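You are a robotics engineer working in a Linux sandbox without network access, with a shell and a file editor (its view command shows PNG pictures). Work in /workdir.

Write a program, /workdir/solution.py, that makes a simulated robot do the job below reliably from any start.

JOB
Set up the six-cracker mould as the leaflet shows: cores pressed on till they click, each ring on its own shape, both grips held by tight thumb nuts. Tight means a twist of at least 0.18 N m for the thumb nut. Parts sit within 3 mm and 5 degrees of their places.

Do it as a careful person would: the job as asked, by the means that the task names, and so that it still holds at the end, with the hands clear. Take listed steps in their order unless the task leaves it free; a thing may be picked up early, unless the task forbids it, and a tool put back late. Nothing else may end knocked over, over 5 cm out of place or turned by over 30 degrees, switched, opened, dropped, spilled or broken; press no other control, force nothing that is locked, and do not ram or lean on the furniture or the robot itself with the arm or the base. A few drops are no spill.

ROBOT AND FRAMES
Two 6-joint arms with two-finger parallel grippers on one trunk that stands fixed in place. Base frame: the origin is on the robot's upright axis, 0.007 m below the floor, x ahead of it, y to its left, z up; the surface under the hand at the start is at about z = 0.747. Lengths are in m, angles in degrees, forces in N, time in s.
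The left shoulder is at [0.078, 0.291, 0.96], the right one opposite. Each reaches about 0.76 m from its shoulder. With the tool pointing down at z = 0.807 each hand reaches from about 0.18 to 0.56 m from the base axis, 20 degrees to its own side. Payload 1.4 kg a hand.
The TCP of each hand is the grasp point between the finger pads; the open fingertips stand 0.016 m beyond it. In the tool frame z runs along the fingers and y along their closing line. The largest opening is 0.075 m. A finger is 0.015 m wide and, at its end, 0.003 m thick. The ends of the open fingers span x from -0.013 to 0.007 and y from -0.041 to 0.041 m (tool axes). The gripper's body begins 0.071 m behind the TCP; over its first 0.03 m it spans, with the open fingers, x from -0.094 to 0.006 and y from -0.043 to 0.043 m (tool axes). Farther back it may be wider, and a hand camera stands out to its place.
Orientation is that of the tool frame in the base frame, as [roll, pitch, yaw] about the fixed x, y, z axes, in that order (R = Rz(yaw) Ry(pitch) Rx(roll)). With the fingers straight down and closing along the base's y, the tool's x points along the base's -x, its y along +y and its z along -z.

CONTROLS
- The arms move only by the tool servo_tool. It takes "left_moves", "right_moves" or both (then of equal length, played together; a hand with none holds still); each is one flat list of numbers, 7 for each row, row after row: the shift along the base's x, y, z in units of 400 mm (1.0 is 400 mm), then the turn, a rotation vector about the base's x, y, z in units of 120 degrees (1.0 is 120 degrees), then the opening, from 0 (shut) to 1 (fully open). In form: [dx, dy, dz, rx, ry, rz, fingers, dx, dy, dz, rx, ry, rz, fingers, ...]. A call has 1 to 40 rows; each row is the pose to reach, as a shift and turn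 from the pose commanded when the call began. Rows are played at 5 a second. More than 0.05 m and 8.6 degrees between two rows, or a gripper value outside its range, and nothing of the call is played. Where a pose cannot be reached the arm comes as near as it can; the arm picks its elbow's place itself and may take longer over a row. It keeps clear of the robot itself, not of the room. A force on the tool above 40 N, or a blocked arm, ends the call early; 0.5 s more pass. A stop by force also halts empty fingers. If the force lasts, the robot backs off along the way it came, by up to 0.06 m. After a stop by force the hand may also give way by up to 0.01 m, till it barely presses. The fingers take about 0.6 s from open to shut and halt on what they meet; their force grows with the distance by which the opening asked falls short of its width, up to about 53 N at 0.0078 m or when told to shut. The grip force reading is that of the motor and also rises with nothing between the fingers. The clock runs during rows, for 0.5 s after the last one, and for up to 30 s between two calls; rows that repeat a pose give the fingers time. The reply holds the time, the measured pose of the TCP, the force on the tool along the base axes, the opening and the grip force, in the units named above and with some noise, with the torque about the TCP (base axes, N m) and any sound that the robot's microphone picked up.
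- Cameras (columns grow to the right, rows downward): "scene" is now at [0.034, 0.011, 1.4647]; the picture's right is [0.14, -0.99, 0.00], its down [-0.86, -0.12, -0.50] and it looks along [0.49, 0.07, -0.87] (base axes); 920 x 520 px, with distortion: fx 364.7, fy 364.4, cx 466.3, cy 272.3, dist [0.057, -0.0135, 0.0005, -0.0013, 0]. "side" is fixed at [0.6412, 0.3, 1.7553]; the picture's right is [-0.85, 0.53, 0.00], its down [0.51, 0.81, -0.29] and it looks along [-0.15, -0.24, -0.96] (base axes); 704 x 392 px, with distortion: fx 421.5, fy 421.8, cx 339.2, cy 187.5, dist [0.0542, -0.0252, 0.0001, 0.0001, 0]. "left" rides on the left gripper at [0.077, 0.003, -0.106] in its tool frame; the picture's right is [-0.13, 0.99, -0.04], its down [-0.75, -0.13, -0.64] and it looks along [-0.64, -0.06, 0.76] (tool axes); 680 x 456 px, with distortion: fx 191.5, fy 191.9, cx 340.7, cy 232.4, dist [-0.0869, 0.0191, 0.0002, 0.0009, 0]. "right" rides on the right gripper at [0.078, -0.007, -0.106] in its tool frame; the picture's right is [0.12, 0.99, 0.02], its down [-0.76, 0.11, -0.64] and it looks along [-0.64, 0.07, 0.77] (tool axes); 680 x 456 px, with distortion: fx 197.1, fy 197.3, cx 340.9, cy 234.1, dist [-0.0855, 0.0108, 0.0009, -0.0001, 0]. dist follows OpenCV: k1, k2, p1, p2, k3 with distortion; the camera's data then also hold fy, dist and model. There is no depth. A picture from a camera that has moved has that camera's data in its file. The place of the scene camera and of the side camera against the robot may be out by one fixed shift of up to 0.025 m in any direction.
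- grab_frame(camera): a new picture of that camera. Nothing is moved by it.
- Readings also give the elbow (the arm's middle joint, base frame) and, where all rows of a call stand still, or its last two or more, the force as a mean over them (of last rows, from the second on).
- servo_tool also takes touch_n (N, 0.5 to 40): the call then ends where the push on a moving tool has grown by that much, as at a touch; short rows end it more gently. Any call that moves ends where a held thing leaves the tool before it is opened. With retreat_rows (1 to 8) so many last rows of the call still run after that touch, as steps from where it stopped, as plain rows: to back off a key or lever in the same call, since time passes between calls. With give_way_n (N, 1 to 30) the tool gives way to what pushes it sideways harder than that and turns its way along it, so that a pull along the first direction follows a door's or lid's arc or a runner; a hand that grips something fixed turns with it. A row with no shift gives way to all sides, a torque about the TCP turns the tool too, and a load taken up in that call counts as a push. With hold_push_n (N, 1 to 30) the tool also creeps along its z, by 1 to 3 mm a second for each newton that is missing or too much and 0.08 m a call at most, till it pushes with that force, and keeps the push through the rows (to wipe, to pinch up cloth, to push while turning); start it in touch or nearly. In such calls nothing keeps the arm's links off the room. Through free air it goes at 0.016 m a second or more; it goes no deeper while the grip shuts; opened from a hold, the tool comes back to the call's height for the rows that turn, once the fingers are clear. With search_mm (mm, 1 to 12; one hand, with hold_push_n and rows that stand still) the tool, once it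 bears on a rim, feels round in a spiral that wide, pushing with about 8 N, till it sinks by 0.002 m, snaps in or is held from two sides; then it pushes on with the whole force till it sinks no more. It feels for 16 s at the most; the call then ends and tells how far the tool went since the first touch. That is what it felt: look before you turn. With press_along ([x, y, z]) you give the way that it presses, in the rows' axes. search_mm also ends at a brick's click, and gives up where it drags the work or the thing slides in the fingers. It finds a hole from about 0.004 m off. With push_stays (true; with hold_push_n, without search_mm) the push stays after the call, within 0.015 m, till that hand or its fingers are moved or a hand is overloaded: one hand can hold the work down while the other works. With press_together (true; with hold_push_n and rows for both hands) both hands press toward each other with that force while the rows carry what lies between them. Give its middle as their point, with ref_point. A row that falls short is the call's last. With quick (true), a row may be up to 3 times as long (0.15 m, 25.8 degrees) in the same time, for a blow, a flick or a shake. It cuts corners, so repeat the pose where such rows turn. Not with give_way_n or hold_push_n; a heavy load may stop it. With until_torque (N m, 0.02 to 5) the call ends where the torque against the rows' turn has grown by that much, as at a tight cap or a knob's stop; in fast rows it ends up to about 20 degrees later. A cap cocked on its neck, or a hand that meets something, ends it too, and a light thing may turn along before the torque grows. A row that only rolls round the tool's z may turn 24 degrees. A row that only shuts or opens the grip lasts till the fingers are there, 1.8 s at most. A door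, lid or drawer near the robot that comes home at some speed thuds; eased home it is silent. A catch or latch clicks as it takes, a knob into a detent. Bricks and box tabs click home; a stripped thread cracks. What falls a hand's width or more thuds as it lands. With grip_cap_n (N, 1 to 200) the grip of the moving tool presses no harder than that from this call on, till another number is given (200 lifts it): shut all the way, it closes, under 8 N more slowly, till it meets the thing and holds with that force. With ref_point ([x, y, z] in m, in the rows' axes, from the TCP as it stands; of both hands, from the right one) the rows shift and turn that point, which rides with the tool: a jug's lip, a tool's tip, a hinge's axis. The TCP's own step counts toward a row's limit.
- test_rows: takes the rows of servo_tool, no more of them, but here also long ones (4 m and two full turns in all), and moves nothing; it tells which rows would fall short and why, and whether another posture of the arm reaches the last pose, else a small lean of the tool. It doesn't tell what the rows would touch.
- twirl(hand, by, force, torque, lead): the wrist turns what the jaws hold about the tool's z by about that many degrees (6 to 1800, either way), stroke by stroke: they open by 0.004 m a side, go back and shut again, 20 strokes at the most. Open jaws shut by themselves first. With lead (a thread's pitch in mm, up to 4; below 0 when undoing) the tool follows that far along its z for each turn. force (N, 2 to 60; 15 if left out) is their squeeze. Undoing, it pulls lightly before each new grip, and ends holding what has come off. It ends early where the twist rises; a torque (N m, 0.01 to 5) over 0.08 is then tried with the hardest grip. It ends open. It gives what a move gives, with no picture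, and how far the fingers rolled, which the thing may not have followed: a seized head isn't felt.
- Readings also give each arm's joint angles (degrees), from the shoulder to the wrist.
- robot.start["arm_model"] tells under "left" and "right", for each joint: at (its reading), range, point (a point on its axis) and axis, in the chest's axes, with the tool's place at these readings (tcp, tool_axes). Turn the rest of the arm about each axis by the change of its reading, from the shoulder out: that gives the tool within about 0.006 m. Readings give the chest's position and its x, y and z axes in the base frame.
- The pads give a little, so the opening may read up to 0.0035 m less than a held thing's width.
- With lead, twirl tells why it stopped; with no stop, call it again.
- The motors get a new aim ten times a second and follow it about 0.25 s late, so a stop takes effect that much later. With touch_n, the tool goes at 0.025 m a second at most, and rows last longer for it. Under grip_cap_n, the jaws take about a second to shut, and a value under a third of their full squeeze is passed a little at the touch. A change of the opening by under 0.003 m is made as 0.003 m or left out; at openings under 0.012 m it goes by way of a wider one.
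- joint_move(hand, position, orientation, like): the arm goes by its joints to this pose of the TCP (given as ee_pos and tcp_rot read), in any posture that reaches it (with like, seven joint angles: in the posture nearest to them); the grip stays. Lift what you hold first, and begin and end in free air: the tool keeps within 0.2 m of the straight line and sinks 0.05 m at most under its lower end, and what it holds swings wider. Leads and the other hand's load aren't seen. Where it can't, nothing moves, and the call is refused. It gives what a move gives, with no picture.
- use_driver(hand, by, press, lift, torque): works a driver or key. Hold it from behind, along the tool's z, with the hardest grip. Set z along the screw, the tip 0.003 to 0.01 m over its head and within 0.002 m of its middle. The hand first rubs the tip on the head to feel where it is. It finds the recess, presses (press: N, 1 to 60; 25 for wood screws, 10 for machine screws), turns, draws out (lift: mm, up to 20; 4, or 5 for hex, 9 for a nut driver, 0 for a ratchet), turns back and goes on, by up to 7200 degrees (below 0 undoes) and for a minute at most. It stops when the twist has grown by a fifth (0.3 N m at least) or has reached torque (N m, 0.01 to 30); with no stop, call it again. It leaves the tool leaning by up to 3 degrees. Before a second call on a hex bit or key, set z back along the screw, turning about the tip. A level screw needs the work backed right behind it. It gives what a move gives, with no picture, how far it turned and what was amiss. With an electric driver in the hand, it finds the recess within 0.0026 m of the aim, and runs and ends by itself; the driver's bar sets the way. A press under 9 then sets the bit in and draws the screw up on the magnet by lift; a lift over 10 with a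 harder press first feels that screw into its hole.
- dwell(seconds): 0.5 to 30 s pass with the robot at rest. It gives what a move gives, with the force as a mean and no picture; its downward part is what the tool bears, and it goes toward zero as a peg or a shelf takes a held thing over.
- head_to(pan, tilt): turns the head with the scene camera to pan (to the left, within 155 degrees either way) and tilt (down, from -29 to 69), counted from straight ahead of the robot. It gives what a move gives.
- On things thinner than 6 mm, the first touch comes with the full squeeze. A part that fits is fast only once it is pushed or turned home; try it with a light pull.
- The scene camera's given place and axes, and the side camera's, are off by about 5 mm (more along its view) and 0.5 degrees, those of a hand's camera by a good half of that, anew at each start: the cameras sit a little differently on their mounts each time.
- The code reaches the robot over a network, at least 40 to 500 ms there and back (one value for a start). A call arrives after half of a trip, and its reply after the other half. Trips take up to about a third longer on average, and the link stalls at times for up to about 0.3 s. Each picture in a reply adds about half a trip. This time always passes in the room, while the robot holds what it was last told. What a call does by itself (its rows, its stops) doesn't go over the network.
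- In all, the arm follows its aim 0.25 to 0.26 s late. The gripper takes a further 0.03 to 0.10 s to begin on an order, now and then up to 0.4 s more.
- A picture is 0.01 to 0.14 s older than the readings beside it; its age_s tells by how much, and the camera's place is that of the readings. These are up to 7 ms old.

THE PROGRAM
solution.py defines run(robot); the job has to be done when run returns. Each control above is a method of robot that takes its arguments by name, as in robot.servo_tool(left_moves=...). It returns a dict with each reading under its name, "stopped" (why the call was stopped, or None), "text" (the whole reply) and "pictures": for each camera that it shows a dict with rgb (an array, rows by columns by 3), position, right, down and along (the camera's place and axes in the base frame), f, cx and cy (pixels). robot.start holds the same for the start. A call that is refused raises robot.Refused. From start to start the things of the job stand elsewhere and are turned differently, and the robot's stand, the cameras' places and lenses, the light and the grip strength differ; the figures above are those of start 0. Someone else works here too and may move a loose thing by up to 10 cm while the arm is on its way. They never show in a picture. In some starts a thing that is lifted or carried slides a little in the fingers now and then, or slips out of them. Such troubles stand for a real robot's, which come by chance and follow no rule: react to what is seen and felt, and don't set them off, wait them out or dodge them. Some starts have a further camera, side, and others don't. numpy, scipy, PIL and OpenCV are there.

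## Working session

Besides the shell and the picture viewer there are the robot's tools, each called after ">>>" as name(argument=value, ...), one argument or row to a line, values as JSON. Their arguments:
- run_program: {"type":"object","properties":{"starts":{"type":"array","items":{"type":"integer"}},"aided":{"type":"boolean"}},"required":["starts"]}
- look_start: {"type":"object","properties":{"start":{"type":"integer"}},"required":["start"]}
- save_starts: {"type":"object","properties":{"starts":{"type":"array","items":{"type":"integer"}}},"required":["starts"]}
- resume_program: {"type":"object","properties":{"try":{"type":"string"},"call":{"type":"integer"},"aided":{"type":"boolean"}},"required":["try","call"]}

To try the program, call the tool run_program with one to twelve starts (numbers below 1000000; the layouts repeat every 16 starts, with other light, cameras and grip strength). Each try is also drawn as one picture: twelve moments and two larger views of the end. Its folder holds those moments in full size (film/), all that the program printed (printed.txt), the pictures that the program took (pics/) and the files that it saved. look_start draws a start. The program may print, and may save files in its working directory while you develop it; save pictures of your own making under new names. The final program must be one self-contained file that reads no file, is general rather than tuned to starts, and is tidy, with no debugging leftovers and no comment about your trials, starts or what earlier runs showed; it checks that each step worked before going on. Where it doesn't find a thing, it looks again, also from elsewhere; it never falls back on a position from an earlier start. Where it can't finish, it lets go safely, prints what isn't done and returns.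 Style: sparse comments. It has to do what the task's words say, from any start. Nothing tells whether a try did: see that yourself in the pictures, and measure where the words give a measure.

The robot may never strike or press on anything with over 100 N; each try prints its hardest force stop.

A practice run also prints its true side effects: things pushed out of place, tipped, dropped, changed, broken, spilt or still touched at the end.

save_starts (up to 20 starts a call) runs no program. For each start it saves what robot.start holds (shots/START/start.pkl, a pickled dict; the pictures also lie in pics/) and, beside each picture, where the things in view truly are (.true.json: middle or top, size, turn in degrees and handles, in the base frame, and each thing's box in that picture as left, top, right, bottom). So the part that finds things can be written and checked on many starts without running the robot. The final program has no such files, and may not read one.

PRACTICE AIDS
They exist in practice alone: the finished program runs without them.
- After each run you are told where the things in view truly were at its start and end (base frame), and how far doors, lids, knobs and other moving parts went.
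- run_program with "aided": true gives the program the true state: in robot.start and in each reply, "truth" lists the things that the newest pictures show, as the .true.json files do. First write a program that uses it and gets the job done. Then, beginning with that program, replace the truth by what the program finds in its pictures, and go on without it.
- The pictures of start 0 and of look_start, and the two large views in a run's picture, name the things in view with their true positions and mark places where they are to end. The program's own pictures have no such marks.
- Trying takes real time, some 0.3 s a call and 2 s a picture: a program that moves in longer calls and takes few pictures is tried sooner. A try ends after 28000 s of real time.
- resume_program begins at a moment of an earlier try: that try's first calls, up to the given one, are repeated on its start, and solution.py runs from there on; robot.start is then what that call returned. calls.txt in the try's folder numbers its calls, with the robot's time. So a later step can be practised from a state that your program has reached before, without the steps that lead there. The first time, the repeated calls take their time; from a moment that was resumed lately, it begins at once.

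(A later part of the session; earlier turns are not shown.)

```bash
cd /workdir && ls && wc -l dev/src/*.py && cat dev/exp/drops.py
```

```text
dev
notes.txt
pics
runs
shots
solution.py
start0
   165 dev/src/a_geometry.py
   350 dev/src/b_vision.py
   228 dev/src/c_parts.py
   261 dev/src/d_arm.py
    80 dev/src/e_calib.py
   392 dev/src/f_bench.py
   281 dev/src/g_plan.py
   204 dev/src/h_cell.py
   373 dev/src/i_handling.py
   177 dev/src/j_job.py
  2511 total
def run(robot):
    robot = Logged(robot, pics=True); t0 = _time.time(); start = int(_os.getcwd().split('start')[-1]); opt = eval("""@ARG""")
    robot.limit = opt.get('limit', 1e9); globals()['MOST_SETBACKS'] = 99; rng = np.random.default_rng(start); left = dict(opt.get(start, opt['drops'])); real = Worker.insert; case = {}
    def truth(kind): return [t for t in robot.truth if _KIND.get(t['name']) == kind]
    def insert(job, move):
        arm, part, B = move.arm, move.part, job.bench; key = 'ring' if part.kind in SIDES else part.kind
        todo = sum(not s.part for st in B.steps if move.seat in st for s in st)
        if rng.random() >= left.get(key, 0) / todo: return real(job, move)
        left[key] -= 1; goal = arm.above(arm.solve(move.place), move.seat.clear + 0.03); qs = np.linspace(arm.q, goal, 60)
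        ok = [q for q in qs if B.over_plate((arm.true_pose(q) @ arm.hold)[:3, 3], 0.6 * part.half_width)]
        job.route(arm, ok[rng.integers(len(ok))]); arm.fingers(min(part.width() + 0.02, 0.075)); case.clear(); case.update(kind=part.kind, at=part.middle, fresh=True, n=0)
        raise Trouble('dropped on purpose')
    Worker.insert = insert
    def step(job, seats):
        B = job.bench
        if case.pop('fresh', 0):
            save(job, 'DROP'); job.overview(); known = [p for p in B.parts if p.kind == case['kind'] and norm(p.middle - case['at']) > 0.01]
            t = max(truth(case['kind']), key=lambda t: min([1] + [norm(p.middle - t['centre']) for p in known] + [norm(np.array(x) - t['centre']) for x in given])); c = np.array(t['centre']); case['c'] = c
            note('DROP', robot.n, case['kind'], mm(c), 'on plate', mm(apply(inv(B.plate), c)), 'tilt', t['tilt']); arm = job.nearest_hand(c)
            if c[2] > 0.7:
                for a in (45, 135): job.attempt(job.look_at, arm, c, arm.bearing(c) + rad(a), max(0.055, Part(case['kind'], 1, None).body.radius + 0.035))
        job.attempt(job.survey); save(job, ' '.join(str(int(sum(s.done for s in st))) for st in B.steps))
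        if job.attempt(job.advance, seats): job.setbacks = 0
        elif job.setbacks > 4 and 'c' in case and not case.get('fresh'):
            note('GIVEN UP', robot.n, case['kind']); given.append(case['c']); COUNTS[case['kind']] -= 1; B.lost, job.setbacks, B.search_afield = None, 0, False
            B.parts = [p for p in B.parts if p.seat]; free = [s for s in B.seats if s.kind == case['kind'] and not s.part]
            s = min(free, key=lambda s: norm((B.plate @ s.place)[:3, 3] - case['c'])); [st.remove(s) for st in B.steps if s in st and case['kind'] in SMALL]; case.clear()
            if not s.small: raise RuntimeError('given up')
        if case.get('fresh'): job.setbacks = 0
        if job.setbacks > 6: raise RuntimeError('stuck')
    given = []
    try:
        with contextlib.redirect_stdout(open('out.txt', 'w')):
            job = Job(robot); job.prepare(); B, draw = job.bench, job.wanted_draw()
            if len(job.hands) > 1: job.work(lambda: B.drawn > draw - 0.028, job.draw_board, draw)
            for seats in B.steps:
                while not all(s.finished for s in seats) and (sum(left.values()) or any(not s.part for s in seats) and (B.lost or case.get('fresh'))): step(job, seats)
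    except Exception: note(_tb.format_exc()); print(_tb.format_exc()[-100:])
    note('END calls', robot.n, 'real %.0f' % (_time.time() - t0))
```

```bash
cd /workdir && cat dev/src/c_parts.py dev/src/j_job.py
```

```text
# ---------------------------------------------------------------- the parts, at their nominal size

PAD_PLACES = [("green", 0.040, 0.078), ("pink", 0.040, 0.0), ("yellow", 0.040, -0.078),
              ("yellow", -0.040, 0.078), ("pink", -0.040, 0.0), ("green", -0.040, -0.078)]
SIDES = {"green": 4, "pink": 6, "yellow": 32}
PAD_WIDTH = {"green": 0.0408, "pink": 0.0429, "yellow": 0.0444}
PAD_TURN = {"green": 0.0, "pink": np.pi / 6, "yellow": 0.0}
RING_WIDTH = {"green": 0.052, "pink": 0.054, "yellow": 0.0566}
PLATE_TOP, PLATE_FOOT, PIN_TOP, STUD_TOP, STUD_Y, DOWEL_X = -0.007, -0.022, 0.012, 0.025, 0.146, 0.045
BOARD_THICKNESS, NUT_TRAVEL = 0.009, 0.005
FIRM_TWIST = 0.28  # beyond the joints' friction: well over the 0.18 N m asked for
COUNTS = {"grip": 2, "green": 2, "pink": 2, "yellow": 2, "nut": 2, "core": 6}
SYMMETRY = {"grip": 180, "green": 90, "pink": 60}
SMALL = ("core", "nut")


def part_shape(kind, k):
    """A loose part about its middle, as it stands in the mould: a core's hole and a nut's collar face down."""
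    if kind == "core":
        return [Prism("white", 24, k * 0.018, k * -0.013, k * 0.013, bevel=k * 0.0022)]
    if kind == "nut":
        return [Prism("yellow", 24, k * 0.026, k * -0.0028, k * 0.0087, bevel=k * 0.0013)]
    if kind == "grip":
        return [Prism("brown", 4, k * 0.130, k * -0.010, k * 0.010, length=k * 0.036)]
    return [Prism(kind, SIDES[kind], k * RING_WIDTH[kind], k * -0.010, k * 0.010, k * 0.0027, turn=PAD_TURN[kind])]


def plate_shape(k):
    return [Prism("white", 4, k * 0.17, k * PLATE_FOOT, k * PLATE_TOP, length=k * 0.32)]


def pad_tops(k):
    """The coloured tops, in the plate's frame: origin between them, x away from the robot."""
    return [Prism(c, SIDES[c], k * PAD_WIDTH[c], 0, 0, centre=(k * x, k * y), turn=PAD_TURN[c])
            for c, x, y in PAD_PLACES]


def plate_fittings(k):
    """What stands on the plate: pads, pins, dowels and studs."""
    posts = [(x, y, PIN_TOP) for _, x, y in PAD_PLACES]
    posts += [(x, y, PIN_TOP if x else STUD_TOP) for x in (-DOWEL_X, 0, DOWEL_X) for y in (-STUD_Y, STUD_Y)]
    return pad_tops(k) + [Prism("white", 8, k * 0.006, 0, k * top, centre=(k * x, k * y)) for x, y, top in posts]


class Part:
    """A part to be put in: inspected once it is known which way up it lies, verified once a hand has seen it."""

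    def __init__(self, kind, k, T, failures=0):
        self.kind, self.shape, self.T = kind, part_shape(kind, k), T
        self.body = self.shape[0]
        self.half_height = k * 0.0075 if kind == "nut" else self.body.high
        self.half_width = self.body.offsets.min()
        self.bulk = self.body.points * [1, 1, 0] + np.sign(self.body.points) * self.half_height * UP
        self.pinch = UP * (0.0105 - self.half_height if kind == "nut" else 0.003)
        self.overhang = 0.002 * (kind == "nut")
        self.azimuths = rad(np.arange(0, 360, SYMMETRY.get(kind, 15)))
        self.small = kind in SMALL
        self.seat, self.inspected, self.verified, self.failures = None, not self.small, False, failures
        self.guesses = []  # how it may lie, if it has fallen on other things

    @property
    def middle(self):
        return self.T[:3, 3]

    @property
    def lying(self):
        return abs(self.T[2, 2]) < 0.5

    @property
    def upright(self):
        return self.T[2, 2] >= 0.5

    @property
    def leaning(self):
        return bool((self.kind == "nut" or self.guesses) and 0.5 <= self.T[2, 2] < 0.975)

    @property
    def points(self):
        return apply(self.T, self.bulk)

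    def width(self, by_ends=False):
        return 2 * (self.half_height if by_ends else self.half_width)

    def distance(self, point):
        point = apply(inv(self.T), point)
        return max(*(self.body.normals @ point - self.body.offsets), abs(point[2]) - self.half_height)

    def attitudes(self):
        """The ways in which it may rest, as far as is known."""
        if self.inspected and (self.leaning or self.guesses):
            return [self.T[:3, :3]]
        if not self.inspected:
            return [np.eye(3)] + [rot_z(a) @ rot_y(np.pi / 2) for a in rad(np.arange(0, 180, 15))]
        if not self.small:
            return [rot_z(a) for a in rad(np.arange(0, SYMMETRY.get(self.kind, 1), 5 if self.kind == "grip" else 10))]
        if self.lying:
            return [rot_z(angle_of(self.T[:, 2]) + a) @ rot_y(np.pi / 2) for a in rad(np.arange(-45, 46, 15))]
        return [rot_x(0 if self.upright else np.pi)] + [self.T[:3, :3]] * int(abs(self.T[2, 2]) < 0.98)

    def tumbles(self):
        """The ways in which it may have come to rest on other things."""
        tilts = [(0, 0), *itertools.product(rad([15, 32, 55, 90]), rad(np.arange(0, 360, 30)))]
        yaws = rad(np.arange(0, SYMMETRY.get(self.kind, 1), 7.5 if self.kind == "grip" else 15))
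        return [rot_z(yaw) @ rot(tilt * heading(way)) for tilt, way in tilts for yaw in yaws]

    def settle(self, level):
        """It has been left on a surface, where it rocks onto its nearest face."""
        if self.lying:
            R, height = rot_z(angle_of(self.T[:, 2])) @ rot_y(np.pi / 2), self.half_width
        else:
            R, height = rot_z(yaw_of(self.T)), self.half_height
        self.T, self.inspected, self.guesses = pose([*self.middle[:2], level + height], R), not self.small, []

    def __str__(self):
        return self.kind + " ring" * (self.kind in SIDES)


class Seat:
    """Where a part goes on the plate. At entry above that it meets its pin, pad or stud; at clear it passes all."""

    def __init__(self, kind, k, place, entry, clear):
        self.kind, self.place, self.entry, self.clear = kind, pose(k * np.array(place)), k * entry, k * clear
        self.part, self.done = None, False
        self.small = kind in SMALL
        self.sunk = 0.55 * self.entry if self.small else 0.0026
        steps = 0.0012 * np.array([0, 0, 0, 1, -1, 0, 2, -2, 3, -3])
        self.tries = 0.6 * np.r_[0, steps, steps] if kind == "nut" else steps

    @property
    def finished(self):
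        """Whether there is nothing more to do here: the part is home, or it is in and has been tried often enough."""
        return self.done or self.part is not None and self.part.failures > 3

    def vacate(self):
        self.part.seat, self.part.inspected = None, not self.small
        self.part, self.done = None, False

    def hand_for(self, plate, T, hold):
        """The hand pose near T at which a part, held so, is in this seat."""
        goal = plate @ self.place
        off = inv(goal) @ T @ hold
        if tilt_of(off) > rad(14):
            raise Trouble(f"a {self.kind} has turned in the fingers")
        yaw = wrap(yaw_of(off), rad(SYMMETRY[self.kind])) if self.kind in SYMMETRY else 0
        turn = np.cross(off[:3, 2], UP) - UP * yaw
        R = rot(goal[:3, :3] @ turn) @ T[:3, :3]
        return pose(goal[:3, 3] - R @ hold[:3, 3], R)

    def __str__(self):
        x, y = np.sign(self.place[:2, 3]).astype(int)
        return f"{['', 'far ', 'near '][x]}{['middle', 'left', 'right'][y]} {self.kind}{' ring' * (self.kind in SIDES)}"


def leaflet_steps(k):
    return [[Seat("core", k, (x, y, 0.013), 0.0098, 0.010) for _, x, y in PAD_PLACES],
            [Seat(colour, k, (x, y, 0.003), 0.007, 0.033) for colour, x, y in PAD_PLACES],
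            [Seat("grip", k, (0, y, 0.003), 0.031, 0.032) for y in (STUD_Y, -STUD_Y)],
            [Seat("nut", k, (0, y, 0.0258), 0.0064, 0.007) for y in (STUD_Y, -STUD_Y)]]


def darkest_spot(view, T, spots, inner, outer):
    """The spot at which circles of the inner radii are darkest against those of the outer ones, and by what share."""
    def light(radii):
        circles = np.vstack([r * heading(rad(np.arange(0, 360, 20))) for r in radii])
        return np.log(view.sample(view.rgb, view.project(apply(T, spots[:, None] + circles)))[..., 1] + 5)

    hole, rim = light(inner), light(outer)
    depth = np.minimum(rim, np.percentile(rim, 30, axis=1, keepdims=True)).mean(1) - hole.mean(1)
    return spots[depth.argmax()], 1 - np.exp(-depth.max())


def squareness(view, part):
    """How squarely a camera looks at the nearer end of a part."""
    eye = apply(inv(part.T), view.eye)
    return (abs(eye[2]) - part.half_height) / norm(eye)


def is_reversed(view, part):
    """Whether a part's ends are the other way round than thought. A nut's bore shows farther out at its collar."""
    end, r = np.sign(apply(inv(part.T), view.eye)[2]), part.half_width
    if part.kind == "nut":
        spots = end * np.arange(0.003, 0.011, 0.0004)[:, None] * UP
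        mouth = darkest_spot(view, part.T @ pose(part.body.centre), spots, (0.001, 0.002), (0.0055,))[0]
        measure = abs(mouth[2]) / (0.52 * r)
    else:
        spots = disc(0.003, 0.0007, [end * part.half_height])
        measure = darkest_spot(view, part.T, spots, (0.1 * r, 0.22 * r), (0.65 * r,))[1] / 0.25
    note('  hole', part, 'tilt %.0f cos %.2f measure %.2f' % (deg(tilt_of(part.T)), squareness(view, part), measure))  # dev
    return (measure > 1) == (end > 0)


def find_bore(view, nut, T):
    """A nut's pose, shifted across the line of sight to where its bore shows."""
    spot, darkness = darkest_spot(view, T, disc(0.006, 0.0005, [nut.half_height]), (0.001, 0.002), (0.0055,))
    spots = apply(T, disc(0.005, 0.0003) + spot)
    light = view.sample(view.rgb, view.project(spots))[:, 1]
    dark, bright = np.percentile(light, (10, 65))
    sight = np.average(spots, 0, np.clip(0.7 - (light - dark) / (bright - dark + 1), 1e-6, 0.4)) - view.eye
    mouth = apply(T, nut.half_height * UP) - view.eye
    return shifted(T, sight * norm(mouth) / norm(sight) - mouth), darkness


def find_plate(view, z, k, slack, others=()):
    """Pose of the plate from any two of its pads, or None. slack: how wrong the camera's pose may be, up to 1."""
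    shape, spots = pad_tops(k), {}
    for colour in SIDES:
        centres, areas = view.blobs(colour, 25)
        places = view.on_level(centres, z) if len(centres) else np.zeros((0, 3))
        spots[colour] = [p for p, a in zip(places, areas) if 0.1 < a * (view.pixel_size(p) / 0.04) ** 2 < 4]
    guesses = []
    for (c1, *p1), (c2, *p2) in itertools.combinations(PAD_PLACES, 2):
        model = k * np.array([p1 + [0], p2 + [0]])
        for a, b in itertools.product(spots[c1], spots[c2]):
            stretch = norm(b - a) / norm(model[1] - model[0])
            R = rot_z(angle_of(b - a) - angle_of(model[1] - model[0]))
            if abs(stretch - 1) < 0.1 + 0.25 * slack and R[0, 0] > 0:
                origin = (a + b) / 2 - stretch * R @ model.mean(0)
                pads = [(c, origin + stretch * k * R @ [x, y, 0]) for c, x, y in PAD_PLACES]
                support = sum(max([0] + [1 - norm(p - s) / 0.025 for s in spots[c]]) for c, p in pads)
                guesses.append((support, pose(view.eye + (origin - view.eye) / stretch, R)))
    sigma = [0.05, 0.05, 0.05, 0.08 * slack, 0.08 * slack, 0.2]
    reaches = (10, 7, 5, 3, 2) if slack > 0.5 else (5, 3, 2)
    guesses.sort(key=lambda guess: -guess[0])
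    fits = [Fit([view], shape, T, sigma, others, reaches) for support, T in guesses[:3] if support > 2.4]
    best = max(fits, key=lambda f: f.share, default=None)
    return best if best and best.share > 0.35 else None


# ---------------------------------------------------------------- the job

EASY_REACH, LONGEST_DRAW = {"core": 0.595, "nut": 0.56, **dict.fromkeys(SIDES, 0.63)}, 0.135
MOST_SETBACKS, MOST_ROUNDS = 8, 40
FAILURES = (Trouble, ValueError, IndexError, ZeroDivisionError, cv2.error)  # an empty picture ends in these


class Job(Worker):
    """Decides what to do next."""

    busy = None

    def wanted_draw(self):
        """How far the board has to be drawn up to bring the seats and the rings within easy reach."""
        bench = self.bench
        places = [(seat.kind, apply(bench.plate, seat.place[:3, 3])) for seat in bench.seats if seat.small]
        places += [(part.kind, part.middle) for part in bench.loose if part.kind in SIDES]
        for draw in np.arange(0, LONGEST_DRAW, 0.005):
            if all(min(arm.distance(X - draw * bench.plate[:3, 0]) for arm in self.hands) < EASY_REACH[kind]
                   for kind, X in places):
                return draw
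        return LONGEST_DRAW

    def deliver(self, part, seats, shunned=None):
        """Brings a part into one of the seats by as many moves as that needs; with no seats, just out of the way."""
        self.busy = part
        for _ in range(5):
            if not part.inspected:
                self.inspect(part)
            planner = Planner(self.bench, self.hands, part, shunned)
            level = part.upright and not (part.leaning or part.guesses or self.bench.over_plate(part.middle))
            move = planner.to_seat(seats) if level else NO_MOVE
            if move.cost > 3:
                detour = planner.to_spot(seats)
                move = cheapest([move, detour._replace(cost=detour.cost + 1.5)])
            note('MOVE', self.robot.n, part.kind, mm(part.middle), 'tilt %.0f' % deg(tilt_of(part.T)), 'cost %.1f' % move.cost, move.cost < np.inf and (move.arm.name, int(round(deg(move.lean))), int(deg(azimuth_of(move.pick))), str(move.seat), mm(move.place[:3, 3]).tolist(), int(deg(azimuth_of(move.place))), int(180 - deg(tilt_of(move.place)))))  # dev
            if move.cost == np.inf:
                return False
            self.take(move)
            if move.seat:
                self.put_in(move)
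                return True
            self.set_down(move.arm, move.place)
            if not seats:
                return True
        raise Trouble(f"a {part} does not get to its place")

    def make_room(self, part):
        """Moves one of a part's neighbours away from it; tells whether there was one that could be moved."""
        gaps = {other: other.distance(part.middle) for other in self.bench.loose if other is not part}
        neighbours = [other for other in sorted(gaps, key=gaps.get) if gaps[other] < part.half_width + 0.04]
        return any(self.deliver(other, [], part) for other in neighbours)

    def beyond_reach(self, part):
        return part.kind in SIDES and all(
            arm.distance(part.middle) > 0.6 and arm.spare(grasps(part, part.T, LEANS)).max() < rad(3)
            for arm in self.hands)

    def draw_board(self, draw):
        """Secures a part that might fall off the table or stay behind; once there is none, draws the board up."""
        bench = self.bench
        parts = [part for part in bench.loose if bench.on_brink(part.middle, part.lying)]
        ahead = [part for part in parts if bench.inset(part.middle) < 0]
        parts = [part for part in parts if part in ahead or part.failures < 3]
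        parts.sort(key=lambda part: (part.failures, bench.inset(part.middle)))
        if any(self.deliver(part, []) for part in parts) or any(map(self.make_room, parts)):
            return
        if ahead:
            raise Trouble(f"a {ahead[0]} lies in the board's way")
        astride = [part for part in bench.loose if -part.half_width < bench.inset(part.middle) < 0.003]
        if not any(self.rake(part) for part in astride if part.failures < 3 and self.beyond_reach(part)):
            self.slide_board(bench.drawn - draw)

    def free(self, part):
        """Does something about a part that cannot be taken as it lies; tells whether there was anything to do."""
        arm, self.busy = self.nearest_hand(part.middle), part
        if self.beyond_reach(part):
            return self.rake(part)
        if part.verified:
            return self.make_room(part) or part.kind in SIDES and self.rake(part) or self.drag(part)
        self.locate(part, [self.look_at(arm, part.middle, height=0.08)], 0.025)
        return True

    def advance(self, step):
        """Does one thing towards a step of the leaflet."""
        bench = self.bench
        for seat in step:
            if seat.part and not seat.finished:
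                self.busy = seat.part
                return self.tighten(seat) if seat.kind == "nut" else self.press_again(seat)
        seats = [seat for seat in step if not seat.part]
        parts = [part for part in bench.loose if any(seat.kind == part.kind for seat in seats)]
        parts.sort(key=lambda p: (p.failures - 3 * bool(p.guesses), not bench.on_brink(p.middle, p.lying),
                                  p.lying, self.nearest_hand(p.middle).distance(p.middle)))
        delivered = any(self.deliver(part, [seat for seat in seats if seat.kind == part.kind]) for part in parts)
        if delivered or any(map(self.free, parts)):
            return None
        bench.phantoms = []
        self.sweep()
        raise Trouble(f"no part for the {seats[0]} can be had")

    def attempt(self, action, *arguments):
        """Tries an action and tells whether it worked; after a failure the hands are brought clear."""
        self.busy = None
        try:
            action(*arguments)
        except (*FAILURES, self.robot.Refused) as trouble:
            note('TROUBLE', self.robot.n, trouble, [f.name for f in _tb.extract_tb(trouble.__traceback__)][1:])  # dev
            self.setbacks += 1
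            if self.busy:
                self.busy.failures, self.busy.inspected = self.busy.failures + 1, not self.busy.small
                self.bench.lost = self.bench.lost or self.busy.kind
            if self.setbacks > MOST_SETBACKS:
                raise
            print(f"Trying again: {trouble}")
            self.attempt(self.recover)
            return False
        return True

    def insist(self, action):
        while not self.attempt(action):
            continue
        self.setbacks = 0

    def work(self, until, action, argument):
        """Looks the bench over and does one more thing, until the goal is met."""
        for _ in range(MOST_ROUNDS):
            if until():
                return
            self.attempt(self.survey)
            save(self, ' '.join(str(int(sum(s.done for s in st))) for st in self.bench.steps))  # dev
            if self.attempt(action, argument):
                self.setbacks = 0
        raise Trouble("the work makes no headway")

    def put_back(self):
        self.survey()
        if self.bench.drawn > 0.025:
            self.slide_board(self.bench.drawn + 0.005)
            self.survey()
        note('drawn at end', mm(self.bench.drawn))  # dev
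        if self.bench.drawn > 0.035:
            raise Trouble("the board is not back in its place")

    def prepare(self):
        self.insist(self.get_bearings)
        self.attempt(self.survey)

    def assemble(self):
        bench, draw = self.bench, self.wanted_draw()
        note('k %.3f draw %.3f' % (bench.k, draw), 'board', mm(bench.board_half), 'strip', mm(bench.strip))  # dev
        if bench.drawn > 0.02: draw = 0  # dev
        if len(self.hands) > 1:
            self.work(lambda: bench.drawn > draw - 0.028, self.draw_board, draw)
        for step in bench.steps:
            if bench.steps.index(step) < self.skip: continue  # dev
            self.work(lambda: all(seat.finished for seat in step), self.advance, step)
        self.insist(self.put_back)

    def withdraw(self):
        for action in [self.recover, self.put_back] * bool(self.bench) + [self.recover, self.overview]:
            with contextlib.suppress(*FAILURES, self.robot.Refused):
                action()


def run(robot):
    job = Job(robot)
    try:
        job.prepare()
        job.assemble()
    except (*FAILURES, robot.Refused) as trouble:
        print(f"Stopping: {trouble}")
        job.withdraw()
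    undone = [str(seat) for seat in (job.bench.seats if job.bench else sum(leaflet_steps(1), [])) if not seat.done]
    print("Not done: " + ", ".join(undone) if undone else "The mould is set up.")
```

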